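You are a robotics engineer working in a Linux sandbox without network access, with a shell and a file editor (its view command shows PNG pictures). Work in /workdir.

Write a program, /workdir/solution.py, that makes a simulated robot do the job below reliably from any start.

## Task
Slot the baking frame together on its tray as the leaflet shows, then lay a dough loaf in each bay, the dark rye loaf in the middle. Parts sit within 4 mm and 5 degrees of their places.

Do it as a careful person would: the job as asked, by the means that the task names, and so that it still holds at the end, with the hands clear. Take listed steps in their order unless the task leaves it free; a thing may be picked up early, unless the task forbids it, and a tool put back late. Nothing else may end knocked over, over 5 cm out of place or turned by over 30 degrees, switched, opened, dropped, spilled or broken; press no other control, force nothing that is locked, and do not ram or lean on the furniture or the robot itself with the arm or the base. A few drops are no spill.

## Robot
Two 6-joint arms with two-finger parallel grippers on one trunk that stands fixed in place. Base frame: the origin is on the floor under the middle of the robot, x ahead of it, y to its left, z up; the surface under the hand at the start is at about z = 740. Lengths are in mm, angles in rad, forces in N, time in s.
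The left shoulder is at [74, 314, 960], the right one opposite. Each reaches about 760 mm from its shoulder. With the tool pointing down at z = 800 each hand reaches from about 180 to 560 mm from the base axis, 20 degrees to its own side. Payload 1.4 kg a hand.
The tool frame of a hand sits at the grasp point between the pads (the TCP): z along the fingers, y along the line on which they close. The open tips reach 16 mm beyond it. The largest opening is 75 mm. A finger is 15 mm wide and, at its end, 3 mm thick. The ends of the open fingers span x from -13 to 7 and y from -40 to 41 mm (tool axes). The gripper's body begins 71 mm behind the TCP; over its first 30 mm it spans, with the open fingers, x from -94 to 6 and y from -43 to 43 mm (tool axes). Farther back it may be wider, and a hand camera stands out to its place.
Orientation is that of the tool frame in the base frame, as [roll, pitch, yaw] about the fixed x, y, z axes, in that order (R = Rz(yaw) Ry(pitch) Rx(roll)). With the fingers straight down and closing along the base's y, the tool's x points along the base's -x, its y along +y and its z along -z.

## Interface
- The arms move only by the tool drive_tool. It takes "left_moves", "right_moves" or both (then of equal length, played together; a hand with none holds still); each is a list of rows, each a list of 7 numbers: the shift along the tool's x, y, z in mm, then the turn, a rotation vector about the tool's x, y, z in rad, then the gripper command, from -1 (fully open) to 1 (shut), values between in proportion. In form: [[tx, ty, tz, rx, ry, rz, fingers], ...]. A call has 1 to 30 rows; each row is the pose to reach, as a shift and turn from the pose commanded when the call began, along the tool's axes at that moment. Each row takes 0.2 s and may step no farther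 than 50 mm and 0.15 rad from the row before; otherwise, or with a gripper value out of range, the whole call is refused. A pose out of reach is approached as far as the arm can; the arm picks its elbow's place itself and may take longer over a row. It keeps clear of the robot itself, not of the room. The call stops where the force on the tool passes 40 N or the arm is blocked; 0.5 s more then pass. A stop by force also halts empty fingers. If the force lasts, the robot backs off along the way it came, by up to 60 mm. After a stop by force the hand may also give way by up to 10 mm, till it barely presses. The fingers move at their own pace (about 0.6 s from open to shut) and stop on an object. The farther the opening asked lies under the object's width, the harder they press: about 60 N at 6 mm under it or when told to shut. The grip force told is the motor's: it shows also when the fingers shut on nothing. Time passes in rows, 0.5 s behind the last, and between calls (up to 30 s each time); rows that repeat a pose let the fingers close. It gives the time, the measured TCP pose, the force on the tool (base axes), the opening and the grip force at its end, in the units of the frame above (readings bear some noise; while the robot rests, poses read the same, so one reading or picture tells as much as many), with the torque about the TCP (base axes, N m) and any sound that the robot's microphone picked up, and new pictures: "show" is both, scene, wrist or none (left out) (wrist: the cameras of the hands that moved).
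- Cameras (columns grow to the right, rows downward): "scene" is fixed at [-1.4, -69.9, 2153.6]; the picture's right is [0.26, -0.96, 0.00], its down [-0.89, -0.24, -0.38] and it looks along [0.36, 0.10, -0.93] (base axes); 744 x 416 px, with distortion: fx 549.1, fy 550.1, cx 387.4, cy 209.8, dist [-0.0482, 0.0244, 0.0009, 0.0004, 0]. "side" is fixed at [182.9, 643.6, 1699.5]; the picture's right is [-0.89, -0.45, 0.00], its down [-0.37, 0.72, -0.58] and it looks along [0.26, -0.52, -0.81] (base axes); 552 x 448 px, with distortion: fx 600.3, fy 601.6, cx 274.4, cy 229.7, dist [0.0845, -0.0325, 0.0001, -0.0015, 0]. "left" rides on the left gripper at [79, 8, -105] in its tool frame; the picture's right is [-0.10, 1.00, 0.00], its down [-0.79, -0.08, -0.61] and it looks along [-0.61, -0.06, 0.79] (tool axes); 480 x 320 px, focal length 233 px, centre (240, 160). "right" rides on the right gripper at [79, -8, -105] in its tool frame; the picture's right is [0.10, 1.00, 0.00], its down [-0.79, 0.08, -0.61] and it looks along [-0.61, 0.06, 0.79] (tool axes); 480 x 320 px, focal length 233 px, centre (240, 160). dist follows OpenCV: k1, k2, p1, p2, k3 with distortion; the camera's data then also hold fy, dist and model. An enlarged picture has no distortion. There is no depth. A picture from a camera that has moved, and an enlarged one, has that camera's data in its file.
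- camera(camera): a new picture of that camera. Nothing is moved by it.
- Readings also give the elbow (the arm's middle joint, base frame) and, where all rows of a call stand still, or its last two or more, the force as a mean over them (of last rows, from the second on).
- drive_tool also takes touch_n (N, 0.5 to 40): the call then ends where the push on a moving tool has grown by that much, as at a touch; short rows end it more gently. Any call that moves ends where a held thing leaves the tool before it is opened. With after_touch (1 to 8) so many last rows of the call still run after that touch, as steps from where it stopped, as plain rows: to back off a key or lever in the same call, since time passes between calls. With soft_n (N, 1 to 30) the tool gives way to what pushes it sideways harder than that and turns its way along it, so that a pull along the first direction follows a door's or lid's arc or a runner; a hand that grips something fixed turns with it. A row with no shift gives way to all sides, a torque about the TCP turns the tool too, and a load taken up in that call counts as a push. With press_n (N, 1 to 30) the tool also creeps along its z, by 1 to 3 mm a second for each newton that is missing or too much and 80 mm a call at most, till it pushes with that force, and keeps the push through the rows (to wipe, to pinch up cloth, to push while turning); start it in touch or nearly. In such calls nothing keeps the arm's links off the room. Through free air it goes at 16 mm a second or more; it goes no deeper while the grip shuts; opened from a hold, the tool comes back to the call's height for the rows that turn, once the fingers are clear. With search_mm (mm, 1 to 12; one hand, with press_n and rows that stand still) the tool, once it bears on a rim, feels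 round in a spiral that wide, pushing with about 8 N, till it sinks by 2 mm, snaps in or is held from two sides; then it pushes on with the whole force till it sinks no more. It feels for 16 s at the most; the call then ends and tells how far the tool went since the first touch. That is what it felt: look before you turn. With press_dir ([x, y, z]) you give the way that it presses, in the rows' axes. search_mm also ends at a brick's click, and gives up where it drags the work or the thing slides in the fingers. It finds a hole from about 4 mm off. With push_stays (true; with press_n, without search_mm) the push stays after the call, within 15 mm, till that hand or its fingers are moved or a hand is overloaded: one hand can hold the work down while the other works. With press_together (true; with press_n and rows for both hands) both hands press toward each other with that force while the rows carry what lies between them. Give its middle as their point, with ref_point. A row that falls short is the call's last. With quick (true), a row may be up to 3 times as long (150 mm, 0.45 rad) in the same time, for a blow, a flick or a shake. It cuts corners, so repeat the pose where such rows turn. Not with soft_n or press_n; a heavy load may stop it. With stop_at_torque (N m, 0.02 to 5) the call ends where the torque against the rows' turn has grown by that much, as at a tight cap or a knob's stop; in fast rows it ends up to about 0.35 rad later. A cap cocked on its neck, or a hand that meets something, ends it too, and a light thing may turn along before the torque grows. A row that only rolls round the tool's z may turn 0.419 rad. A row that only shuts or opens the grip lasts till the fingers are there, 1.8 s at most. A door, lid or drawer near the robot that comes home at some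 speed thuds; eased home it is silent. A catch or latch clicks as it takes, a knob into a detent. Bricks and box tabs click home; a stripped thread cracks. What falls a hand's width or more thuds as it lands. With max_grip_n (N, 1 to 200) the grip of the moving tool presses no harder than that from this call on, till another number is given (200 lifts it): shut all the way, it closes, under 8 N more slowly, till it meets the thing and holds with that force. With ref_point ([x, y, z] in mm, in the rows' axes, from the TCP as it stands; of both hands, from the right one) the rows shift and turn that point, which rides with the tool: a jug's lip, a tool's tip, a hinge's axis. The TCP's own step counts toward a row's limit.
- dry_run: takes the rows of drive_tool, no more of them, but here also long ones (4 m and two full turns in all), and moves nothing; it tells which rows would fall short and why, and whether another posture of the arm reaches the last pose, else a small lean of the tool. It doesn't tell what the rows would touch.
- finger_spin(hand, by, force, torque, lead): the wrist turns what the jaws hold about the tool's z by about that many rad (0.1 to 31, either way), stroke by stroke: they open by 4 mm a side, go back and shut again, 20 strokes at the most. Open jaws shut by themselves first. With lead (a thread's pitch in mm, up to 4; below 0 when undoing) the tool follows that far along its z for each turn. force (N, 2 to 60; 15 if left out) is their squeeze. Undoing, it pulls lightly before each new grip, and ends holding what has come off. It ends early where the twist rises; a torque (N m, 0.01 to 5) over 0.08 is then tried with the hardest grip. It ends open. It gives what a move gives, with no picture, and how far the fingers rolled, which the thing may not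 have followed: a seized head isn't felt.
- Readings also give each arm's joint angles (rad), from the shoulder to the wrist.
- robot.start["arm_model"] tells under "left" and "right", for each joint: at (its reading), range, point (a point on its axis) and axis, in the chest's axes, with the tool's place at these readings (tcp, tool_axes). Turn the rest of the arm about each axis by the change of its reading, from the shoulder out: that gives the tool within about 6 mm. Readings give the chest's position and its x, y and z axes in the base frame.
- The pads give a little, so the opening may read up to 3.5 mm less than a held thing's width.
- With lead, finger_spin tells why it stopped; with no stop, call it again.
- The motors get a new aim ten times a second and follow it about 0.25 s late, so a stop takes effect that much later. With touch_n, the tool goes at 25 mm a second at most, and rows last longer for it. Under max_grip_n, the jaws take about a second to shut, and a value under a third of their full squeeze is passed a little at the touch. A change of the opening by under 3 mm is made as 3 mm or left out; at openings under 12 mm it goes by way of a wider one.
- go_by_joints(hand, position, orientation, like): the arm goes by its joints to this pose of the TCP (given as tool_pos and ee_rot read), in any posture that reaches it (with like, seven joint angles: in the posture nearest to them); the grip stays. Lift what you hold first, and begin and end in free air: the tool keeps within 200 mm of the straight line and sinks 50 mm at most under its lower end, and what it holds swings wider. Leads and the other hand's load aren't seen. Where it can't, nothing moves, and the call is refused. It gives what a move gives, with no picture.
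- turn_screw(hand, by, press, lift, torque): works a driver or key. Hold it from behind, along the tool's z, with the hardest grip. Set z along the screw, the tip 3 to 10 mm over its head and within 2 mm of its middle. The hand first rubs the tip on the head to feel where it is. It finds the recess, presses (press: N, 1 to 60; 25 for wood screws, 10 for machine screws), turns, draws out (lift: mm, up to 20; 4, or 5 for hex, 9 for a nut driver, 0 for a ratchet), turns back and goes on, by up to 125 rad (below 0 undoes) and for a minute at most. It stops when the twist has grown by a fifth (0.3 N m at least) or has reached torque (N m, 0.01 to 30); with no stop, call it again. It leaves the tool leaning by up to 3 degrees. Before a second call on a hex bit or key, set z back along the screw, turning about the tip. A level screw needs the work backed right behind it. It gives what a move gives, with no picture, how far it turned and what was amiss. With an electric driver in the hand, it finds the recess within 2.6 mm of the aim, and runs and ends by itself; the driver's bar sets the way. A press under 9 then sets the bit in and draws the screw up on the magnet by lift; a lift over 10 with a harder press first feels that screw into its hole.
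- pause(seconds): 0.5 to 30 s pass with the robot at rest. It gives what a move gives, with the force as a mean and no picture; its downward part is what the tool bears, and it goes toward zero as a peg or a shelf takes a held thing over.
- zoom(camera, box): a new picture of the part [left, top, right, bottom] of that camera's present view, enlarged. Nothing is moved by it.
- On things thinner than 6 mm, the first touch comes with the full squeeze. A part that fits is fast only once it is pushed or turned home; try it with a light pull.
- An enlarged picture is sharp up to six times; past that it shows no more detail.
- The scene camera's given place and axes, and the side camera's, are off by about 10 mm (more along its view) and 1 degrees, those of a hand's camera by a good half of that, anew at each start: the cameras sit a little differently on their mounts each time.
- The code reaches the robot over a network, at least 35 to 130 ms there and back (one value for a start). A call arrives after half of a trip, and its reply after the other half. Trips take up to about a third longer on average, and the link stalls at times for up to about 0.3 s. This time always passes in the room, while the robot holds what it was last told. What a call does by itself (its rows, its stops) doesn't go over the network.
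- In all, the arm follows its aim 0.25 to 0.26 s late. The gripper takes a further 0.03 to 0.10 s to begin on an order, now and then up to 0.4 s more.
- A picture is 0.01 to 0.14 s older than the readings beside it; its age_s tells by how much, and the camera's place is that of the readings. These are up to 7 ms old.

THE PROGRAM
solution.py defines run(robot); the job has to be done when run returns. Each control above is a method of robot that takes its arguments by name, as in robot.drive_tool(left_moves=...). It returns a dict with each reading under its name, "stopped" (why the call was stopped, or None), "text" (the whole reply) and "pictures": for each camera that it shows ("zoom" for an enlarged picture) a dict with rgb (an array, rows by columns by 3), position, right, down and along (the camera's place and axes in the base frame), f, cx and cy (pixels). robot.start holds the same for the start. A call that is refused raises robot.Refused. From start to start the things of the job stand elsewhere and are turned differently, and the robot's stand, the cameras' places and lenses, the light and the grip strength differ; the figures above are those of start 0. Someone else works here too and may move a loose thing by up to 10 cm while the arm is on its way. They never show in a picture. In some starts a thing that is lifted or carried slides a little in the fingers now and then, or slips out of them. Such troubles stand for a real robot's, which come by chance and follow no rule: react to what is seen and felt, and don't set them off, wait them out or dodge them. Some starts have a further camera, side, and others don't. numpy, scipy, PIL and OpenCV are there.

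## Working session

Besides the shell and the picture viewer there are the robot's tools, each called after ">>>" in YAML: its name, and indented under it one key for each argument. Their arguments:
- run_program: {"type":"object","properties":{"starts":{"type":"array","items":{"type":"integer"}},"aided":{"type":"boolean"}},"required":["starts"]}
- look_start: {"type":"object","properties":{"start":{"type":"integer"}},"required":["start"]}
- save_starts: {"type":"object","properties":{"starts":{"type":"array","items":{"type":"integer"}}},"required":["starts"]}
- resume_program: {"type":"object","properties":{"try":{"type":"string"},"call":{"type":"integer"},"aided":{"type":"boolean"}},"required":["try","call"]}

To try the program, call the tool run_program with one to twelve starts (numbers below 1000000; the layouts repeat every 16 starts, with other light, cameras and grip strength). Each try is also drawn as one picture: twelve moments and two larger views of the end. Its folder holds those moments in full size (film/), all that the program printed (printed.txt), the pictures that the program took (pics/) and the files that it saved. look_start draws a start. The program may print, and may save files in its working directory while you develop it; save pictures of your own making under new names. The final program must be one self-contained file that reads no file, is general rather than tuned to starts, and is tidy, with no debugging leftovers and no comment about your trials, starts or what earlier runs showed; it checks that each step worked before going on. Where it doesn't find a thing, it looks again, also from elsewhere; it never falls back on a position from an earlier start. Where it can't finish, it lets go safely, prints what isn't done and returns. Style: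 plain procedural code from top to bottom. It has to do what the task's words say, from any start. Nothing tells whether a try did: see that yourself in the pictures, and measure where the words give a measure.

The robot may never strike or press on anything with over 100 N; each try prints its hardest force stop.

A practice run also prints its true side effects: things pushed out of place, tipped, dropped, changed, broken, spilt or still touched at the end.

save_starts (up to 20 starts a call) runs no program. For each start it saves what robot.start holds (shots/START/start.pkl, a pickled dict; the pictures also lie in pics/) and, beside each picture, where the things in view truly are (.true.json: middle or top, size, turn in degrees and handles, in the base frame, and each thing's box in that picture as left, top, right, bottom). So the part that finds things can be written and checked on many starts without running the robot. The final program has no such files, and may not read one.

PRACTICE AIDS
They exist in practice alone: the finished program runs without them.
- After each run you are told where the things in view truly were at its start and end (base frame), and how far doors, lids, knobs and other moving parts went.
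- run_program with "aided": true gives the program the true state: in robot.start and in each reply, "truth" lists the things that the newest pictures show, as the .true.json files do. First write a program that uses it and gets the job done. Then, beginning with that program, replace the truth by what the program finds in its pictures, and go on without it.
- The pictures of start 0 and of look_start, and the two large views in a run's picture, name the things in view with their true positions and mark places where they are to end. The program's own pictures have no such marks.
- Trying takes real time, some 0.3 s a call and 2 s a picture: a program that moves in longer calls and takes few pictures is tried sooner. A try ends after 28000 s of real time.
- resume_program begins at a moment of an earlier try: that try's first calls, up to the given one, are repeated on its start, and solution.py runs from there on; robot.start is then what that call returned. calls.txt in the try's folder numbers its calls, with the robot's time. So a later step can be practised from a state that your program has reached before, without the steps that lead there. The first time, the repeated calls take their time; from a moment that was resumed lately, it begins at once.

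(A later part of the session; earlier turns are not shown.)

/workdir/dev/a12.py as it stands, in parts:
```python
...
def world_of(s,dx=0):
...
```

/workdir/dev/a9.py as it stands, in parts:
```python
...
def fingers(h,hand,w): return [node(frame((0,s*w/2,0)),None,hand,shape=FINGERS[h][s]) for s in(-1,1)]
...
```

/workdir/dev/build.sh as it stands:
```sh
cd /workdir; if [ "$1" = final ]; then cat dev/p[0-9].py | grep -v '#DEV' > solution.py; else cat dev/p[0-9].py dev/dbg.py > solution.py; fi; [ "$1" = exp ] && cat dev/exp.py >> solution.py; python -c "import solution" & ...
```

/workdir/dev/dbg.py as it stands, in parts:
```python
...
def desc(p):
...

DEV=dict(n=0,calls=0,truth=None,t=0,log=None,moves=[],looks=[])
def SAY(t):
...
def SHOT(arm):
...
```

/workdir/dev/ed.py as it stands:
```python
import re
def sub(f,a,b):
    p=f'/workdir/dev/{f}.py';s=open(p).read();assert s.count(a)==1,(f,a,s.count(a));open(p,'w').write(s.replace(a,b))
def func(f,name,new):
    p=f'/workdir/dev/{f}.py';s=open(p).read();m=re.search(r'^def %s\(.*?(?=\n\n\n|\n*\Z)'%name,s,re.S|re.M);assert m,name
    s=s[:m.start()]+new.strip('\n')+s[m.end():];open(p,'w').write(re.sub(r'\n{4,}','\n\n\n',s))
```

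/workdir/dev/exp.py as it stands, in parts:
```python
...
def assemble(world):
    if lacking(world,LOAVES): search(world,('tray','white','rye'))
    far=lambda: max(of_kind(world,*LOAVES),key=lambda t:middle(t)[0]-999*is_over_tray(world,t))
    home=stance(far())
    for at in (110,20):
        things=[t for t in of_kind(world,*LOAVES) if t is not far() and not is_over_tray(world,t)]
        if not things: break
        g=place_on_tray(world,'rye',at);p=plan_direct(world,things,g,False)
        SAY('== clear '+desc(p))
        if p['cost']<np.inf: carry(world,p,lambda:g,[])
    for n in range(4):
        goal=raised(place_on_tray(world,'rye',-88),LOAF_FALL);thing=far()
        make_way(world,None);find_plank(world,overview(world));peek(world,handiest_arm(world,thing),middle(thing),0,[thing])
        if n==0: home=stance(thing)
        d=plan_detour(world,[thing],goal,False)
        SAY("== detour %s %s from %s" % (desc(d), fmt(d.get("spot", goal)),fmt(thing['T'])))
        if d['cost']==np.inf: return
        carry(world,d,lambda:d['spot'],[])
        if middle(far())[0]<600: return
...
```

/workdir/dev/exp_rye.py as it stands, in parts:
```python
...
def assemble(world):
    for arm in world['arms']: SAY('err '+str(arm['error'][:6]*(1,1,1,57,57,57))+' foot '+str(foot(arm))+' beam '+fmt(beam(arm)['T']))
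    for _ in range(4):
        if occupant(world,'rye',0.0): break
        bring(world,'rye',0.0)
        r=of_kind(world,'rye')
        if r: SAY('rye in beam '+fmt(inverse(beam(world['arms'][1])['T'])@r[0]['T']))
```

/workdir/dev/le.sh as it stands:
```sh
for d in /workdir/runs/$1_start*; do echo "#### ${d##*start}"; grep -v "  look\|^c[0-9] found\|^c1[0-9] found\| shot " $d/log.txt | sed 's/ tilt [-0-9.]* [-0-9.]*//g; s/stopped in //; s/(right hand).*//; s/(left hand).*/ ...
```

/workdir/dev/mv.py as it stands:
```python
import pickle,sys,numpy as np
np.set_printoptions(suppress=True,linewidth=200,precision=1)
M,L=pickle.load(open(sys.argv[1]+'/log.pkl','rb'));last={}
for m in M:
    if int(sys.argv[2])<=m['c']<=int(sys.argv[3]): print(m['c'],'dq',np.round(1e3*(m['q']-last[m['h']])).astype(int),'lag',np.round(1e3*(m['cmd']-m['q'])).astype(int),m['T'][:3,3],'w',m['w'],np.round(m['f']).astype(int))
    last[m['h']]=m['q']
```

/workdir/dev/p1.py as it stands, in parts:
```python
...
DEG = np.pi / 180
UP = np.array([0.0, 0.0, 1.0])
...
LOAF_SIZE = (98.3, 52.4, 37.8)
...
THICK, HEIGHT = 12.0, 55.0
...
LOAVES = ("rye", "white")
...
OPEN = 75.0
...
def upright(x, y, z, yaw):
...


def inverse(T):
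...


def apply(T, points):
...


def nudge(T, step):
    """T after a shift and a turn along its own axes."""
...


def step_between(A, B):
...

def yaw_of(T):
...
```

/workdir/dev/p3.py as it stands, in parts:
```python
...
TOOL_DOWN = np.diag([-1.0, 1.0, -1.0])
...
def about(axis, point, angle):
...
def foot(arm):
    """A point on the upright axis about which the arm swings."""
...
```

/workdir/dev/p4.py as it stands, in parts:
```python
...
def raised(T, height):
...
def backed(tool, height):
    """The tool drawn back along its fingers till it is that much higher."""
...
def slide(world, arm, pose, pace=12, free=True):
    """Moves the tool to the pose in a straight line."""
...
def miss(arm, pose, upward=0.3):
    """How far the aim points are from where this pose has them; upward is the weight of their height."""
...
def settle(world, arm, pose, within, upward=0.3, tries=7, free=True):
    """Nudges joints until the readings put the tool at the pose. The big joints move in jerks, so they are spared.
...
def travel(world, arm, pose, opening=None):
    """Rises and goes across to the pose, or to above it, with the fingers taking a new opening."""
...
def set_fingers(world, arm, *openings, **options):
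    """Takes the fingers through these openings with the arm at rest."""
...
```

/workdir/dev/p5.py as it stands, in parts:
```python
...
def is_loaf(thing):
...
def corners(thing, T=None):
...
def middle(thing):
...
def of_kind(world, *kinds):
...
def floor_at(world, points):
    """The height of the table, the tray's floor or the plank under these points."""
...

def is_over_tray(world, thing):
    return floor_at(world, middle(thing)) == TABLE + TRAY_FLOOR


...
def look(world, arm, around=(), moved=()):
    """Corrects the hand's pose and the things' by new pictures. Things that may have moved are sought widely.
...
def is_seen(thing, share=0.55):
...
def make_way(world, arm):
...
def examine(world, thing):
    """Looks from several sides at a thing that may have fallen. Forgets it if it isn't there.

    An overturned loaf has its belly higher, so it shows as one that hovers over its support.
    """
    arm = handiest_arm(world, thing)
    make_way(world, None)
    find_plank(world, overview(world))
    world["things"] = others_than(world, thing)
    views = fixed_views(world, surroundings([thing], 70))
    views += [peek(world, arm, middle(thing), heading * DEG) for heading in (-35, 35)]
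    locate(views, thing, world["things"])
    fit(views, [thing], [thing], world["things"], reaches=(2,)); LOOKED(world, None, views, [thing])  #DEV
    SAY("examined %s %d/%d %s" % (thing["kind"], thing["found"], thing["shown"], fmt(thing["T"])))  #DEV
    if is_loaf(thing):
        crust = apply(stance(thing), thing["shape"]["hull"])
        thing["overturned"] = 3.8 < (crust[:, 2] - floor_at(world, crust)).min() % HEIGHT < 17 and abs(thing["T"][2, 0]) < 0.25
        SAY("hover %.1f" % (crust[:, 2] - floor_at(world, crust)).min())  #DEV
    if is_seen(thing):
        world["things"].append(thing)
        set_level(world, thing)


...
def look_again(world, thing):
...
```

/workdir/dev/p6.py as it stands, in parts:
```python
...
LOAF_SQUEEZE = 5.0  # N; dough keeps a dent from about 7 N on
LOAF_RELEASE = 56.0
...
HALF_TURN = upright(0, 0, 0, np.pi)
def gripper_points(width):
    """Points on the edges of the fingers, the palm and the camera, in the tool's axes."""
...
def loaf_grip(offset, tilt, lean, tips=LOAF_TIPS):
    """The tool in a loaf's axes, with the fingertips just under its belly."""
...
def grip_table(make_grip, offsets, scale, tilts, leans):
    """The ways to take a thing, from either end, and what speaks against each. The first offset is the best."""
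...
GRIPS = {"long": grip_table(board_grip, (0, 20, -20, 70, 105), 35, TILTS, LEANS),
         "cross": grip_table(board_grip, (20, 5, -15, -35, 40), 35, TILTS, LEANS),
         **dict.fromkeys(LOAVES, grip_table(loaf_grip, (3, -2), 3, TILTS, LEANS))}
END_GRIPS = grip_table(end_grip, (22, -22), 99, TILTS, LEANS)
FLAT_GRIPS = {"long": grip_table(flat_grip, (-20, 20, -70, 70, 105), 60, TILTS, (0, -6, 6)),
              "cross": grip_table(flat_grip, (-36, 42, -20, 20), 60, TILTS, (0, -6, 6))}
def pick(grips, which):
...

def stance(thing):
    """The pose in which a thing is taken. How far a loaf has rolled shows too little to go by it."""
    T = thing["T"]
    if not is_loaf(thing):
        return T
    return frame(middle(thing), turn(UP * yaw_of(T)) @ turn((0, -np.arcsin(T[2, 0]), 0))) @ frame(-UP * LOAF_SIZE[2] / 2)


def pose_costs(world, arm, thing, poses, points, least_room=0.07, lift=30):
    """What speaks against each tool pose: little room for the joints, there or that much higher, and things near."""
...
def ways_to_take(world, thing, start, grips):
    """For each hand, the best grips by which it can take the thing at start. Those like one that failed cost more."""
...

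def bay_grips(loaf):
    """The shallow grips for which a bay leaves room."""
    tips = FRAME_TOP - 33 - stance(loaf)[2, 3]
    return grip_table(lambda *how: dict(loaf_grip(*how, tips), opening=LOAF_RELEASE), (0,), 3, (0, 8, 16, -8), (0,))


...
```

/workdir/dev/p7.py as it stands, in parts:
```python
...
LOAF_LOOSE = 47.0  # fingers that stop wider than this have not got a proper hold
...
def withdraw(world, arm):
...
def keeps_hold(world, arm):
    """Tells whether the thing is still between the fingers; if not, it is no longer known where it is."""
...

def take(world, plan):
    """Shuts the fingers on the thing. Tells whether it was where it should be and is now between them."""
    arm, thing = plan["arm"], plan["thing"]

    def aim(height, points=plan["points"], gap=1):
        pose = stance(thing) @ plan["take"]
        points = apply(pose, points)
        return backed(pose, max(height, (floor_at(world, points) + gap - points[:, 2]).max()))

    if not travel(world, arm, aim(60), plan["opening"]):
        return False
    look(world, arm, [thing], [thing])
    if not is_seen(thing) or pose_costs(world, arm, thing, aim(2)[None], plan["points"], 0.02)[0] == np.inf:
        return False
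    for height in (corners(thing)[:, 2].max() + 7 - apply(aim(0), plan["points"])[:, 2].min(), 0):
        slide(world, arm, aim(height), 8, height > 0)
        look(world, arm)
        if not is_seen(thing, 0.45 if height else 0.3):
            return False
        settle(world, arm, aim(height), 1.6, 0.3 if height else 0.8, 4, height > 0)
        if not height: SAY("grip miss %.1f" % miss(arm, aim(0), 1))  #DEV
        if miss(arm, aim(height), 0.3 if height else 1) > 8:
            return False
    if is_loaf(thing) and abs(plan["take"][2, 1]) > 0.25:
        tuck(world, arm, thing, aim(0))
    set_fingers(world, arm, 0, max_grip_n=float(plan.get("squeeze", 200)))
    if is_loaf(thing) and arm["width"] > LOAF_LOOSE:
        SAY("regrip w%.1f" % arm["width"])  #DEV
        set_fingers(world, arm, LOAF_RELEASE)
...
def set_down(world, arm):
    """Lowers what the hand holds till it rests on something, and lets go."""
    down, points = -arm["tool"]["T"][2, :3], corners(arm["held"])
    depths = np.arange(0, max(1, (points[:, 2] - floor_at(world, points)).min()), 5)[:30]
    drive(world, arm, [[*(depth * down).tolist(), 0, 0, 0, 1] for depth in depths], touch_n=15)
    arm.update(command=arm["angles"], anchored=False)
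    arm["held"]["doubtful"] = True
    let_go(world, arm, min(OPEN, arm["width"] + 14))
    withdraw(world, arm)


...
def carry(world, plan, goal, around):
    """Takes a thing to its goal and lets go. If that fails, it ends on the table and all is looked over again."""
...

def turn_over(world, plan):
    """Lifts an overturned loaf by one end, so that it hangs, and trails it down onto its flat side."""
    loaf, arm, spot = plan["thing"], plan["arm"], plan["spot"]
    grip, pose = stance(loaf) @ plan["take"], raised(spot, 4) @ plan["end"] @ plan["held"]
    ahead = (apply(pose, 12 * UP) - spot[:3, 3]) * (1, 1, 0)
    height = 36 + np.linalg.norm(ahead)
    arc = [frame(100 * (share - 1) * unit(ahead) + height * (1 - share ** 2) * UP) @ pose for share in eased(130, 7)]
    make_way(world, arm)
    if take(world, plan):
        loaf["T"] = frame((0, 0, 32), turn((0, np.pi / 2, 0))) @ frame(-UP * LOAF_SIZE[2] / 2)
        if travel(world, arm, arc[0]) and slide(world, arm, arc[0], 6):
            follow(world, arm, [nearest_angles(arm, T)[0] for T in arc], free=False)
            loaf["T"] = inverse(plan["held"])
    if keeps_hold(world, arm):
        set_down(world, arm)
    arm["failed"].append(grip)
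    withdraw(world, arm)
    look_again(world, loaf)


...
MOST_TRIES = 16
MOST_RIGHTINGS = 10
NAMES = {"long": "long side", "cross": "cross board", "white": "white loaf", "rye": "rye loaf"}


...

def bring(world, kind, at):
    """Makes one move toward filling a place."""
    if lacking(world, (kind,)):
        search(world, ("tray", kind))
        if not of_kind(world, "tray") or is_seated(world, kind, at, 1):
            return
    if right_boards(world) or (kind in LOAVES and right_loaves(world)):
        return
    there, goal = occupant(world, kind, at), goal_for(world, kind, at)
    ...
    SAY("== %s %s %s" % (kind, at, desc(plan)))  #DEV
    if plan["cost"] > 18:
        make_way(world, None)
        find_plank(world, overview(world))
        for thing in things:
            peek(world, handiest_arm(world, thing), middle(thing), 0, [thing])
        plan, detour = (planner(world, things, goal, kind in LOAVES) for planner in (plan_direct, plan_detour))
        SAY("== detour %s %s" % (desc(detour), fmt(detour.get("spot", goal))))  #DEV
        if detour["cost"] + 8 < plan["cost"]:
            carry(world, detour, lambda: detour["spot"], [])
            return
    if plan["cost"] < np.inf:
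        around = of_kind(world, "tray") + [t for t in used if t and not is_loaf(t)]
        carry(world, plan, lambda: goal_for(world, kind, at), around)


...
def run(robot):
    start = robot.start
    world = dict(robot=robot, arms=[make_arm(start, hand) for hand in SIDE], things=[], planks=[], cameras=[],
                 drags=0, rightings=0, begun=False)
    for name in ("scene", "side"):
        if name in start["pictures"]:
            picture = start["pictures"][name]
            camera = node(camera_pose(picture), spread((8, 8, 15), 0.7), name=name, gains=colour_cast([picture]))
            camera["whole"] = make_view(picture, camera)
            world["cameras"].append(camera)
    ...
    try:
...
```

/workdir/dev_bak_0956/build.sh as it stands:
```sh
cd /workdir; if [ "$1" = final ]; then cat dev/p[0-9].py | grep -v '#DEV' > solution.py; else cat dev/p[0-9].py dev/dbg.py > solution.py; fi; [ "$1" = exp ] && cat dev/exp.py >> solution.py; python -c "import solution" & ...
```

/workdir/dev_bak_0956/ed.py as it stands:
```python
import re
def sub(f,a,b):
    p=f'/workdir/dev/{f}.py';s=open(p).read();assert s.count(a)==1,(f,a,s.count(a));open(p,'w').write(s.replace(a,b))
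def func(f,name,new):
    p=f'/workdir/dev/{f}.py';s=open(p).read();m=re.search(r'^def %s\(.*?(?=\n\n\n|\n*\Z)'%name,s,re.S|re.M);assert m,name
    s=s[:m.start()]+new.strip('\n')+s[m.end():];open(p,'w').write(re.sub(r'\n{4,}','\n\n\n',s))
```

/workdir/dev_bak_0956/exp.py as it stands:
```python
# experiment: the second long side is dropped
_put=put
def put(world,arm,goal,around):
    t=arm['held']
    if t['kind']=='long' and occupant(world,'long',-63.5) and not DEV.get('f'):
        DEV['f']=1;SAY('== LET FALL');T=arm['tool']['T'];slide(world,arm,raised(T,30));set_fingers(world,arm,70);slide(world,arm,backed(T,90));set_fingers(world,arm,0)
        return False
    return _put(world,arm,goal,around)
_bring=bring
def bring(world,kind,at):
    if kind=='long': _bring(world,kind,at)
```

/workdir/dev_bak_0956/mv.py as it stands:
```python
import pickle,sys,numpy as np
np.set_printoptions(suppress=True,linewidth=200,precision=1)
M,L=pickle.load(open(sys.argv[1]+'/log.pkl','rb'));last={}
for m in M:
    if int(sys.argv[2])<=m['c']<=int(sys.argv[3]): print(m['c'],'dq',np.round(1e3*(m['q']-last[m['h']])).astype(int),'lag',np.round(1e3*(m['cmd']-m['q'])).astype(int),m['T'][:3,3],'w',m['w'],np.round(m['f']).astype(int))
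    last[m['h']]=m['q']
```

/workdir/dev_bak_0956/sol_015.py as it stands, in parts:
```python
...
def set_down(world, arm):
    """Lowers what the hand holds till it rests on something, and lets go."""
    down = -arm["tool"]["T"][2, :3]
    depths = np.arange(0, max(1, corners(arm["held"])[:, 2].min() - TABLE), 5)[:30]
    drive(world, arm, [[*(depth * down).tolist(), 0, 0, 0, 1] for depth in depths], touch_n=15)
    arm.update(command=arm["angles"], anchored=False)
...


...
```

```bash
cd /workdir && cat > dev/a13.py <<'EOF'
exec(open('dev/a12.py').read().split("if __name__")[0])
W=world_of(12);arm=W['arms'][1];print(arm['hand'],arm['limits'].T);W['arms']=[arm];W['planks']=[]
loaf=of_kind(W,'white')[0];W['things']=[loaf];G=GRIPS['white']
lean=abs(np.round(np.array([Rotation.from_matrix((T if T[0,0]<0 else HALF_TURN@T)[:3,:3]@TOOL_DOWN).as_euler('ZXY',degrees=True)[1] for T in G['take']])))
for r in range(600,711,15):
    o='%d '%r
    for yaw in (0,15,30,45,60,75,90):
        T=upright(foot(arm)[0]+r,foot(arm)[1],740,yaw*DEG);w=ways_to_take(W,loaf,T,dict(G,cost=G['cost']+lean/3))
        o+='%-20s'%(desc(dict(pick(w[0][1],0),arm=arm)) if w else 'X')
    print(o)
EOF
python dev/a13.py; python dev/mv.py runs/038_start108 157 163 | cut -c1-120;python dev/mv.py runs/038_start108 202 209 | cut -c1-120; cat dev/exp_lean.py | head -30
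```

```text
right [[-2.58 -1.54 -1.54 -3.11 -1.54 -2.06]
 [ 3.02  2.06  1.48 -0.03  1.54  2.06]]
600 R3(u9 t32)          R3(u9 t32)          R4(u11 t39)         R5(u11 t39)         R8(u-2 t-24 l6)     R12(u1 t-8 l18)     R16(u2 t-0 l-24)    
615 R4(u11 t39)         R4(u11 t39)         R4(u11 t39)         R6(u11 t45)         R11(u-2 t-24 l12)   R16(u2 t-0 l24)     R18(u2 t-0 l-24)    
630 R4(u11 t39)         R4(u11 t39)         R5(u11 t45)         R9(u11 t45 l-6)     R15(u11 t45 l-12)   R20(u2 t-0 l24)     R21(u1 t-0 l-30)    
645 R5(u11 t45)         R5(u11 t45)         R7(u11 t45)         R13(u11 t45 l-12)   R19(u-4 t-32 l18)   R22(u1 t-0 l30)     R24(u3 t8 l-30)     
660 R6(u11 t45)         R7(u11 t45)         R11(u11 t45 l-6)    R16(u11 t45 l-12)   R24(u-3 t-24 l24)   R25(u0 t-0 l36)     R26(u0 t-0 l-36)    
675 X                   R15(u11 t45 l-12)   R16(u11 t45 l-12)   R27(u10 t45 l-24)   R27(u-2 t-16 l30)   R28(u0 t-0 l36)     R38(u-1 t-0 l-42)   
690 X                   R35(u9 t45 l-30)    R29(u10 t45 l-24)   R32(u9 t45 l-30)    R31(u-3 t-16 l36)   R39(u-1 t-0 l42)    R41(u1 t8 l-42)     
705 X                   X                   R38(u9 t45 l-36)    R37(u9 t45 l-36)    R43(u-4 t-16 l42)   X                   X                   
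157 dq [ 0  1 -2  2 -4  0] lag [-1 -8 -3 13 -9  0] [ 728.1 -366.7  773.3] w 49.6 [ 4 -1  0]
158 dq [  7  18 -15  -8 -28 -12] lag [  8  35 -18 -14 -13  -5] [ 729.7 -368.7  769.7] w 49.6 [-14   1   5]
162 dq [ 2  6 -7 -2 -5  0] lag [  6  29 -11 -12  -8  -5] [ 731.2 -368.7  769.4] w 43.5 [-11   0   3]
163 dq [  1 -69 -15  32  -9  -5] lag [  9 -63 -20  54 -12 -14] [ 740.1 -370.4  812.4] w 15.0 [ 7 -1  1]
163 dq [0 0 0 0 0 0] lag [0 0 0 0 0 0] [169.1 544.1 969.7] w 74.9 [0 1 0]
163 dq [0 0 0 0 0 0] lag [  9 -63 -20  54 -12 -14] [ 740.1 -370.4  812.4] w 15.0 [ 7 -1  1]
202 dq [1 0 0 5 0 0] lag [  1  -4 -11   8   8   7] [ 741.6 -368.5  773.3] w 51.8 [-10   2   0]
203 dq [  2  23 -21 -19  -5  -2] lag [  4  31  -9 -20 -14 -11] [ 745.9 -368.3  769.3] w 51.8 [-12   2   4]
207 dq [ 1  6 -9 -5 -2 -4] lag [  4  25  -1 -15 -12  -7] [ 747.9 -368.6  769.2] w 42.2 [-2  0  2]
208 dq [ -5 -70 -21  83   2   2] lag [ -4 -50 -18  -7  17   6] [ 748.5 -372.5  808.9] w 42.6 [ 2  0 -5]
209 dq [-109 -628 1234 -555   80  208] lag [ -7 -39   5 -28  20   9] [ 562.3 -379.2  799. ] w 42.6 [ 7 -1 -5]
# experiment: leaning grips on loaves
SETS=[(36,(50,-2),5),(36,(50,-2),3.5),(36,(47,-4),5),(42,(50,-2),5),(42,(47,-4),3.5)]
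def assemble(world):
    global TUCK
    for i in range(10):
        search(world,('tray','rye','white'));L,TUCK,sq=SETS[i%5]
        G=grip_table(lambda *a:dict(loaf_grip(*a),squeeze=sq),(3,-2),3,(0,8,-8,16),(L,-L));ps=[]
        for t in of_kind(world,*LOAVES):
            if t['overturned']: continue
            ps+=[dict(pick(g,0),arm=a,thing=t) for a,g in ways_to_take(world,t,stance(t),G)]
        if not ps: SAY('== none');continue
        p=min(ps,key=lambda p:p['cost']);arm=p['arm'];t=p['thing'];SAY('== LEAN %s %s'%(str(SETS[i%5]).replace(' ',''),desc(p)));make_way(world,arm)
        if take(world,p):
            w0=arm['width'];home=upright(*placed(t)[:3,3],yaw_of(placed(t)));T=arm['tool']['T']
            if travel(world,arm,frame((0,70,0))@T) and put(world,arm,lambda:home,[]): SAY('HELD %.1f %.1f'%(w0,arm['width']));release(world,arm,home[2,3],[])
            elif keeps_hold(world,arm): set_down(world,arm)
        withdraw(world,arm)
```

```bash
cd /workdir && python - <<'EOF'
exec(open('dev/ed.py').read())
func('p7','tuck','''def grip_pose(world, plan, height=0.0):
    """The tool's pose that high over its grip, or as low as the floor lets its open fingers go."""
    pose = stance(plan["thing"]) @ plan["take"]
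    return backed(pose, max(height, 1 - height_over_floor(world, apply(pose, plan["points"]))))


def approach(world, plan):
    """Brings the open fingers round the thing. Tells whether it was where it should be and they got there."""
    arm, thing = plan["arm"], plan["thing"]
    if not travel(world, arm, grip_pose(world, plan, 60), plan["opening"]):
        return False
    look(world, arm, [thing], [thing])
    pose = grip_pose(world, plan, 2)
    if not is_seen(thing) or pose_costs(world, arm, thing, pose[None], plan["points"], 0.02)[0] == np.inf:
        return False
    for height in (corners(thing)[:, 2].max() + 9 - apply(pose, plan["points"])[:, 2].min(), 0):
        slide(world, arm, grip_pose(world, plan, height), 8, height > 0)
        look(world, arm)
        if not is_seen(thing, 0.45 if height else 0.3):
            return False
        pose = grip_pose(world, plan, height)
        settle(world, arm, pose, 1.6, 0.3 if height else 0.8, 4, height > 0)
        if not height: SAY("grip miss %.1f" % miss(arm, pose, 1))  #DEV
        if miss(arm, pose, 0.3 if height else 1) > 8:
            return False
    return True


def loose_opening(pose):
    """The opening at which fingers in that pose just don't squeeze a loaf."""
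    return np.linalg.norm(pose[:3, 1] * np.take(LOAF_SIZE, (1, 1, 2))) + 2.5


def tuck(world, arm):
    """Gets the lower of two leaning fingers under a loaf's belly: nearly shut, they go right down to the floor."""
    pose = arm["tool"]["T"]
    set_fingers(world, arm, loose_opening(pose), max_grip_n=LOAF_SQUEEZE)
    height = height_over_floor(world, apply(pose, gripper_points(arm["opening"])))
    slide(world, arm, raised(pose, -height - 8), 3, free=False)
''')
func('p7','take','''def take(world, plan):
    """Shuts the fingers on the thing. Tells whether it is now between them."""
    arm, thing = plan["arm"], plan["thing"]
    if not approach(world, plan):
        return False
    if is_loaf(thing) and leans_far(plan):
        tuck(world, arm)
    set_fingers(world, arm, 0, max_grip_n=float(plan.get("squeeze", 200)))
    if is_loaf(thing) and arm["width"] > LOAF_LOOSE:
        SAY("regrip w%.1f" % arm["width"])  #DEV
        set_fingers(world, arm, LOAF_RELEASE)
        set_fingers(world, arm, 0)
    slip = step_between(arm["tool"]["T"], stance(thing) @ plan["take"]) * (1, 0, 1, 0, 1, 0)
    thing.update(T=nudge(np.eye(4), slip) @ inverse(plan["held"]), parent=arm["tool"], level=False)
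    if is_loaf(thing):
        shape, squash = thing["shape"], (1, (arm["width"] + 0.8) / LOAF_SIZE[1], 1)
        thing["shape"] = dict(shape, hull=shape["hull"] * squash, blocks=shape["blocks"] * squash)
    arm["held"] = thing
    DEV["held"] = inverse(plan["held"])  #DEV
    return keeps_hold(world, arm)
''')
sub('p7','''    for height in (corners(thing)[:, 2].max() + 9 - apply(pose, plan["points"])[:, 2].min(), 0):
''','''    tips = apply(stance(thing) @ plan["take"], plan["points"])[:, 2].min()
    for height in (corners(thing)[:, 2].max() + 7 - tips, 0):
''')
sub('p7','def turn_over(world, plan):','''def swivel(world, plan):
    """Turns a loaf where it lies, between loose fingers."""
    arm, loaf = plan["arm"], plan["thing"]
    make_way(world, arm)
    if approach(world, plan):
        start = arm["tool"]["T"]
        step = step_between(start, stance(loaf) @ plan["turned"])
        for share in np.linspace(0, 1, 5)[1:]:
            pose = nudge(start, share * step)
            set_fingers(world, arm, loose_opening(pose), max_grip_n=LOAF_SQUEEZE)
            height = height_over_floor(world, apply(pose, gripper_points(arm["opening"] + 8)))
            slide(world, arm, raised(pose, max(0, 3 - height)), 12, free=False)
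            SHOT(arm)  #DEV
        set_fingers(world, arm, 64.0)
    withdraw(world, arm)
    look_again(world, loaf)


def turn_over(world, plan):''')
sub('p7','''        if detour["cost"] + 8 < plan["cost"]:
            carry(world, detour, lambda: detour["spot"], [])
            return
''','''        if detour["cost"] + 8 < plan["cost"]:
            fetch(world, detour)
            return
''')
sub('p7','def bring(world, kind, at):','''def fetch(world, detour):
    """Moves a thing to the detour's spot. A loaf that leaning fingers would hold badly is turned toward the arm instead."""
    loaf = detour["thing"]
    if is_loaf(loaf) and leans_far(detour) and not is_over_tray(world, loaf) and world["swivels"] < MOST_SWIVELS:
        if (plan := plan_swivel(world, detour["arm"], loaf))["cost"] < np.inf:
            SAY("== swivel %s %s" % (desc(plan), plan["note"]))  #DEV
            world["swivels"] += 1
            swivel(world, plan)
            return
    carry(world, detour, lambda: detour["spot"], [])


def bring(world, kind, at):''')
sub('p7','MOST_RIGHTINGS = 10\n','MOST_RIGHTINGS = 10\nMOST_SWIVELS = 4\n')
sub('p7','drags=0, rightings=0,','drags=0, rightings=0, swivels=0,')
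sub('p7','''    down, points = -arm["tool"]["T"][2, :3], corners(arm["held"])
    depths = np.arange(0, max(1, (points[:, 2] - floor_at(world, points)).min()), 5)[:30]
''','''    down = -arm["tool"]["T"][2, :3]
    depths = np.arange(0, max(1, height_over_floor(world, corners(arm["held"]))), 5)[:30]
''')
sub('p5','def is_over_tray(world, thing):','''def height_over_floor(world, points):
    return (points[:, 2] - floor_at(world, points)).min()


def is_over_tray(world, thing):''')
sub('p5','''        crust = apply(stance(thing), thing["shape"]["hull"])
        thing["overturned"] = 3.8 < (crust[:, 2] - floor_at(world, crust)).min() % HEIGHT < 17 and abs(thing["T"][2, 0]) < 0.25
        SAY("hover %.1f" % (crust[:, 2] - floor_at(world, crust)).min())  #DEV
''','''        hover = height_over_floor(world, apply(stance(thing), thing["shape"]["hull"]))
        thing["overturned"] = 3.8 < hover % HEIGHT < 17 and abs(thing["T"][2, 0]) < 0.25
        SAY("hover %.1f" % hover)  #DEV
''')
sub('p6','def stance(thing):','''def leans_far(grips):
    return abs(grips["take"][..., 2, 1]) > 0.25


def stance(thing):''')
sub('p6','def bay_grips(loaf):','''def plan_swivel(world, arm, loaf):
    """How the hand can get round a loaf, and to which pose it can turn it so as to take it without leaning far."""
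    alone, grips, lying = dict(world, arms=[arm]), GRIPS[loaf["kind"]], stance(loaf)
    best = dict(cost=np.inf)
    for (_, starts), angle in itertools.product(ways_to_take(alone, loaf, lying, grips), range(-75, 76, 15)):
        turned = about(UP, middle(loaf), angle * DEG) @ lying
        for _, ends in ways_to_take(alone, loaf, turned, pick(grips, ~leans_far(grips))):
            end = inverse(lying) @ turned @ ends["take"][0]
            costs = starts["cost"] + 2 * ends["cost"][0] + [4 * np.sum(step_between(T, end)[3:] ** 2) for T in starts["take"]]
            if costs.min() < best["cost"]:
                best = dict(pick(starts, costs.argmin()), arm=arm, thing=loaf, turned=end, cost=costs.min())
                best["note"] = "by %d to %s" % (angle, desc(dict(pick(ends, 0), arm=arm)))  #DEV
    return best


def bay_grips(loaf):''')
s=open('dev/exp.py').read().replace("carry(world,d,lambda:d['spot'],[])","fetch(world,d)")
open('dev/exp.py','w').write(s)
EOF
sh dev/build.sh exp; cat > dev/a14.py <<'EOF'
exec(open('dev/a12.py').read().split("if __name__")[0])
for s in (2,12):
    W=world_of(s);loaf=max(of_kind(W,'white'),key=lambda t:middle(t)[0]);t=time.time()
    p=plan_swivel(W,W['arms'][1],loaf);print(desc(p),p['note'],time.time()-t)
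EOF
python dev/a14.py
```

```text
2428 solution.py
R32(u10 t39 l18) by 15 to R10(u10 t39 l12) 0.022792339324951172
R34(u4 t16 l-30) by -60 to R5(u11 t45) 0.050079345703125
```

>>> run_program:
  starts: [172,194,108,204]
  aided: true

```text
start 172: the program ran to its end; ended at 542 s after 312 calls; force stops 0; side effects: none; picture: runs/039_start172/film.png
truly, at the start (base frame, mm): frame baking tray middle [478.0, -84.0, 748.0], turned -97.0 degrees; long frame side middle [646.0, -115.0, 767.0], turned -95.0 degrees; long frame side middle [690.0, -92.0, 767.0], turned -90.0 degrees; frame cross board middle [544.0, 129.0, 767.0], turned -2.0 degrees; frame cross board middle [565.0, 177.0, 767.0], turned 2.0 degrees; frame cross board middle [604.0, 248.0, 767.0], turned -5.0 degrees; frame cross board middle [513.0, 339.0, 767.0], turned 25.0 degrees; rye dough loaf middle [392.0, -478.0, 765.0], turned -80.0 degrees; white dough loaf middle [456.0, -342.0, 771.0], turned -77.0 degrees; white dough loaf middle [694.0, -362.0, 767.0], turned -107.0 degrees; floured loaf board middle [541.0, -398.0, 746.0], turned -84.0 degrees
truly, at the end (base frame, mm): frame baking tray middle [478.0, -84.0, 748.0], turned -97.0 degrees; long frame side middle [646.0, -115.0, 767.0], turned -95.0 degrees; long frame side middle [690.0, -92.0, 767.0], turned -90.0 degrees; frame cross board middle [544.0, 129.0, 767.0], turned -2.0 degrees; frame cross board middle [565.0, 177.0, 767.0], turned 2.0 degrees; frame cross board middle [604.0, 248.0, 767.0], turned -5.0 degrees; frame cross board middle [513.0, 339.0, 767.0], turned 25.0 degrees; rye dough loaf middle [347.0, -395.0, 759.0], turned -91.0 degrees; white dough loaf middle [488.0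, -297.0, 767.0], turned -65.0 degrees; white dough loaf middle [727.0, -364.0, 759.0], turned -139.0 degrees; floured loaf board middle [541.0, -398.0, 746.0], turned -84.0 degrees
calls 312 real 535

start 194: the program ran to its end; ended at 545 s after 329 calls; force stops 0; side effects: none; picture: runs/039_start194/film.png
truly, at the start (base frame, mm): frame baking tray middle [434.0, 6.0, 748.0], turned -87.0 degrees; long frame side middle [586.0, -40.0, 767.0], turned -96.0 degrees; long frame side middle [665.0, -44.0, 767.0], turned -77.0 degrees; frame cross board middle [525.0, 231.0, 767.0], turned -11.0 degrees; frame cross board middle [493.0, 283.0, 767.0], turned 6.0 degrees; frame cross board middle [489.0, 346.0, 767.0], turned -7.0 degrees; frame cross board middle [490.0, 427.0, 767.0], turned -22.0 degrees; rye dough loaf middle [411.0, -290.0, 771.0], turned 58.0 degrees; white dough loaf middle [530.0, -312.0, 771.0], turned -92.0 degrees; white dough loaf middle [712.0, -313.0, 759.0], turned 133.0 degrees; floured loaf board middle [530.0, -312.0, 746.0], turned -87.0 degrees
truly, at the end (base frame, mm): frame baking tray middle [434.0, 6.0, 748.0], turned -87.0 degrees; long frame side middle [586.0, -40.0, 767.0], turned -96.0 degrees; long frame side middle [665.0, -44.0, 767.0], turned -77.0 degrees; frame cross board middle [525.0, 231.0, 767.0], turned -11.0 degrees; frame cross board middle [493.0, 283.0, 767.0], turned 6.0 degrees; frame cross board middle [489.0, 346.0, 767.0], turned -7.0 degrees; frame cross board middle [490.0, 427.0, 767.0], turned -22.0 degrees; rye dough loaf middle [433.0, 25.0, 763.0], turned 1.0 degrees; white dough loaf middle [532.0, -302.0, 771.0], turned -95.0 degrees; white dough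 loaf middle [719.0, -311.0, 759.0], turned 139.0 degrees
calls 329 real 523

start 108: the program ran to its end; ended at 429 s after 252 calls; force stops 0; side effects: none; picture: runs/039_start108/film.png
truly, at the start (base frame, mm): frame baking tray middle [478.0, -84.0, 748.0], turned -97.0 degrees; long frame side middle [646.0, -115.0, 767.0], turned -95.0 degrees; long frame side middle [690.0, -92.0, 767.0], turned -90.0 degrees; frame cross board middle [544.0, 129.0, 767.0], turned -2.0 degrees; frame cross board middle [565.0, 178.0, 767.0], turned 2.0 degrees; frame cross board middle [604.0, 248.0, 767.0], turned -5.0 degrees; frame cross board middle [513.0, 339.0, 767.0], turned 25.0 degrees; rye dough loaf middle [392.0, -478.0, 765.0], turned -80.0 degrees; white dough loaf middle [456.0, -341.0, 771.0], turned -77.0 degrees; white dough loaf middle [694.0, -362.0, 767.0], turned -107.0 degrees; floured loaf board middle [541.0, -398.0, 746.0], turned -84.0 degrees
truly, at the end (base frame, mm): frame baking tray middle [478.0, -84.0, 748.0], turned -97.0 degrees; long frame side middle [646.0, -115.0, 767.0], turned -95.0 degrees; long frame side middle [690.0, -92.0, 767.0], turned -90.0 degrees; frame cross board middle [544.0, 129.0, 767.0], turned -2.0 degrees; frame cross board middle [565.0, 178.0, 767.0], turned 2.0 degrees; frame cross board middle [604.0, 248.0, 767.0], turned -5.0 degrees; frame cross board middle [513.0, 339.0, 767.0], turned 25.0 degrees; rye dough loaf middle [483.0, -60.0, 763.0], turned -5.0 degrees; white dough loaf middle [488.0, 21.0, 763.0], turned -3.0 degrees; white dough loaf middle [554.0, -381.0, 771.0], turned -157.0 degrees
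calls 252 real 437

start 204: the program ran to its end; ended at 511 s after 308 calls; force stops 0; side effects: none; picture: runs/039_start204/film.png
truly, at the start (base frame, mm): frame baking tray middle [478.0, -84.0, 748.0], turned -97.0 degrees; long frame side middle [646.0, -115.0, 767.0], turned -95.0 degrees; long frame side middle [690.0, -92.0, 767.0], turned -90.0 degrees; frame cross board middle [544.0, 129.0, 767.0], turned -2.0 degrees; frame cross board middle [565.0, 178.0, 767.0], turned 2.0 degrees; frame cross board middle [604.0, 248.0, 767.0], turned -5.0 degrees; frame cross board middle [513.0, 339.0, 767.0], turned 25.0 degrees; rye dough loaf middle [392.0, -478.0, 765.0], turned -80.0 degrees; white dough loaf middle [456.0, -341.0, 771.0], turned -77.0 degrees; white dough loaf middle [694.0, -362.0, 767.0], turned -107.0 degrees; floured loaf board middle [541.0, -398.0, 746.0], turned -84.0 degrees
truly, at the end (base frame, mm): frame baking tray middle [478.0, -84.0, 748.0], turned -97.0 degrees; long frame side middle [646.0, -115.0, 767.0], turned -95.0 degrees; long frame side middle [690.0, -92.0, 767.0], turned -90.0 degrees; frame cross board middle [544.0, 129.0, 767.0], turned -2.0 degrees; frame cross board middle [565.0, 178.0, 767.0], turned 2.0 degrees; frame cross board middle [604.0, 248.0, 767.0], turned -5.0 degrees; frame cross board middle [513.0, 339.0, 767.0], turned 25.0 degrees; rye dough loaf middle [484.0, -61.0, 763.0], turned -6.0 degrees; white dough loaf middle [491.0, 25.0, 763.0], turned -6.0 degrees; white dough loaf middle [723.0, -372.0, 759.0], turned -21.0 degrees; floured loaf board middle [524.0, -395.0, 746.0], turned -82.0 degrees
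calls 308 real 506
```

```bash
cd /workdir; sh dev/le.sh 039 "detour\|DROP\|swivel" 260
```

```text
#### 108
== 99 detour R19(u1 t-0 l30) (570.0 -380.0 752.0) y90.0 from (707.7 -361.2 743.7) y75.2
== 99 swivel R34(u4 t16 l-30) by -60 to R5(u11 t45);gm 2.0;examined white 164/179 (722.3 -359.7 741.6) y58.5;hover -6.4
== 157 detour R12(u-1 t-8 l30) (570.0 -380.0 752.0) y67.5 from (722.5 -360.7 742.3) y59.8
== 157 swivel R29(u6 t24 l-30) by -60 to R6(u11 t45);gm 6.1;examined white 155/173 (737.0 -357.4 734.9) y34.1;hover -5.7
== 219 detour R18(u10 t39 l-12) (570.0 -380.0 752.0) y22.5 from (737.8 -354.3 734.1) y33.3;gm 2.8;skim 3.2;short 0;in hand [8.6 -2.0 -9.8 | 0.0 -2.5 0.2] w44.8;left at [1.6 -0.2 -4.1 | 10.6 -0.9 0.3];
#### 172
== 35 clear R2(u8 t24);gm 1.3;skim 0.0;short 2;STOPPED row 8 ;DROPPED width 18.4;SEARCH;found white 1.2 0.8 (475.5 -310.8 747.4) y115.0;examined white 175/175 (677.4 -377.9 746.7) y72.6;hover -5.6;examined white 202/206 (476.0 -313.0 746.4) y114.5;hover -3.1
== 105 detour R20(u1 t-0 l30) (540.0 -410.0 752.0) y67.5 from (676.1 -376.7 746.9) y72.5
== 105 swivel R32(u1 t-0 l30) by 75 to R4(u11 t39);gm 2.2;examined white 175/182 (691.0 -382.0 738.8) y96.8;hover -1.8
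== 161 detour R16(u1 t-0 l-30) (540.0 -410.0 752.0) y45.0 from (691.6 -381.0 738.1) y97.5
== 161 swivel R32(u4 t16 l30) by 45 to R6(u11 t45);gm 8.7;examined white 178/178 (697.2 -382.4 738.7) y95.0;hover -1.9
== 200 detour R18(u1 t-0 l-30) (540.0 -410.0 752.0) y45.0 from (697.6 -381.4 737.9) y95.8
== 200 swivel R36(u1 t-0 l-30) by -75 to R7(u10 t39 l-6);gm 4.5;examined white 165/165 (712.3 -377.8 738.3) y49.4;hover -1.8
== 260 detour R24(u8 t32 l-24) (540.0 -410.0 752.0) y22.5 from (713.6 -379.1 738.7) y49.6
== 260 swivel R41(u6 t24 l-30) by -30 to R10(u10 t39 l-12);gm 2.5;examined white 161/164 (714.1 -378.0 738.2) y40.7;hover -1.9;
#### 194
== 33 clear R3(u9 t32);gm 1.5;skim 4.4;short 1;STOPPED row 8 ;DROPPED width 16.2;SEARCH;found white 1.2 0.8 (530.2 -338.0 746.4) y83.5;examined white 215/215 (528.1 -335.9 751.1) y85.2;hover -1.3
== 103 detour R29(u7 t32 l36) (450.0 -350.0 752.0) y90.0 from (711.6 -345.5 738.2) y133.3
== 103 swivel R63(u7 t32 l36) by 15 to R20(u11 t45 l12);gm 2.2;examined white 174/177 (713.5 -345.3 738.4) y134.0;hover -2.5
== 161 detour R27(u9 t39 l24) (450.0 -350.0 752.0) y90.0 from (714.0 -344.5 738.1) y134.4
== 161 swivel R61(u9 t39 l30) by 15 to R20(u11 t45 l12);gm 1.3;examined white 176/178 (714.5 -345.6 738.4) y135.2;hover -2.6
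== 217 detour R28(u9 t39 l24) (450.0 -350.0 752.0) y90.0 from (715.3 -344.5 738.1) y135.7
== 217 swivel R60(u9 t39 l30) by 15 to R19(u11 t45 l12);gm 2.4;examined white 176/177 (715.9 -345.5 738.5) y136.5;hover -2.5
== 277 detour R28(u9 t39 l24) (450.0 -350.0 752.0) y90.0 from (717.0 -344.2 738.2) y136.9
== 277 swivel R69(u9 t39 l30) by 15 to R23(u11 t45 l12);gm 2.3;examined white 177/178 (717.4 -344.9 738.5) y139.4;hover -2.5;
#### 204
== 101 detour R19(u1 t-0 l30) (540.0 -380.0 752.0) y67.5 from (683.0 -356.8 745.7) y73.6
== 101 swivel R32(u1 t-0 l30) by 75 to R4(u9 t32);gm 1.9;examined white 191/206 (696.0 -362.9 737.9) y100.7;hover -2.5
== 159 detour R16(u1 t-0 l-30) (540.0 -380.0 752.0) y67.5 from (696.4 -362.7 737.7) y101.1
== 159 swivel R32(u4 t16 l30) by 60 to R5(u11 t39);gm 11.5;examined white 193/199 (703.8 -362.3 737.6) y100.3;hover -2.6
== 196 detour R18(u1 t-0 l-30) (540.0 -380.0 752.0) y67.5 from (702.9 -362.1 737.3) y100.9
== 196 swivel R34(u6 t24 l30) by 45 to R6(u11 t45);gm 7.8;SHORT row 1 (row 1: the arm can't take that pose from this posture; short by 0.0 mm and 0.07 rad);examined white 191/191 (709.6 -368.2 738.0) y126.4;hover -2.7
== 258 detour R16(u9 t32 l18) (540.0 -380.0 752.0) y157.5 from (710.5 -368.7 738.6) y125.4
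== 258 swivel R25(u9 t32 l18) by 45 to R4(u11 t39);gm 1.3;examined white 190/190 (716.6 -367.6 738.0) y159.0;hover -2.8;
```

```bash
cd /workdir && python - <<'EOF'
exec(open('dev/ed.py').read())
func('p6','plan_swivel','''def plan_swivel(world, arm, loaf):
    """The steps by which open fingers, set askew round a loaf, turn it on the spot till it points at the arm."""
    lying, outward = stance(loaf), middle(loaf) - foot(arm)
    off = (np.arctan2(outward[1], outward[0]) - yaw_of(lying) + np.pi / 2) % np.pi - np.pi / 2
    steps = []
    for angle in np.sign(off) * np.arange(30 * DEG, abs(off) + 30 * DEG, 15 * DEG):
        poses = upright(*lying[:3, 3], yaw_of(lying) + angle) @ FORKS["take"]
        costs = FORKS["cost"] + pose_costs(world, arm, loaf, poses, FORKS["points"], 0.05)
        if costs.min() == np.inf:
            break
        steps.append(dict(pick(dict(FORKS, take=inverse(lying) @ poses), costs.argmin()), arm=arm, thing=loaf))
        steps[-1]["note"] = desc(dict(pick(FORKS, costs.argmin()), arm=arm, cost=costs.min()))  #DEV
    return steps
''')
sub('p6','FLAT_GRIPS = {','FORKS = grip_table(lambda *how: dict(loaf_grip(*how), opening=OPEN), (3,), 3, (24, 32, 39, 45), range(-18, 19, 6))\nFLAT_GRIPS = {')
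func('p7','swivel','''def swivel(world, steps):
    """Turns a loaf where it lies, between open fingers."""
    arm, loaf = steps[0]["arm"], steps[0]["thing"]
    make_way(world, arm)
    if approach(world, steps[0]):
        SHOT(arm)  #DEV
        for step in steps[1:]:
            arm["opening"] = 64.0
            slide(world, arm, grip_pose(world, step), 12, free=False)
        SHOT(arm)  #DEV
        set_fingers(world, arm, OPEN)
    withdraw(world, arm)
    look_again(world, loaf)
''')
sub('p7','''        if (plan := plan_swivel(world, detour["arm"], loaf))["cost"] < np.inf:
            SAY("== swivel %s %s" % (desc(plan), plan["note"]))  #DEV
            world["swivels"] += 1
            swivel(world, plan)
''','''        if len(steps := plan_swivel(world, detour["arm"], loaf)) > 1:
            SAY("== swivel " + " ".join(step["note"] for step in steps))  #DEV
            world["swivels"] += 1
            swivel(world, steps)
''')
s=open('dev/exp.py').read().replace("for at in (110,20):","for _ in range(4):\n        at=110-90*sum(is_over_tray(world,t) for t in of_kind(world,*LOAVES))")
open('dev/exp.py','w').write(s)
EOF
sh dev/build.sh exp; sed -i "s/print(desc(p),p\['note'\],time.time()-t)/print([q['note'] for q in p])/" dev/a14.py; python dev/a14.py
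```

```text
2427 solution.py
['R11(u10 t39 l6)', 'R8(u11 t39)', 'R10(u10 t39 l-6)', 'R12(u11 t45)']
['R12(u11 t45 l-6)', 'R6(u11 t45)', 'R5(u11 t45)', 'R5(u11 t39)', 'R5(u11 t39)', 'R5(u11 t45)']
```

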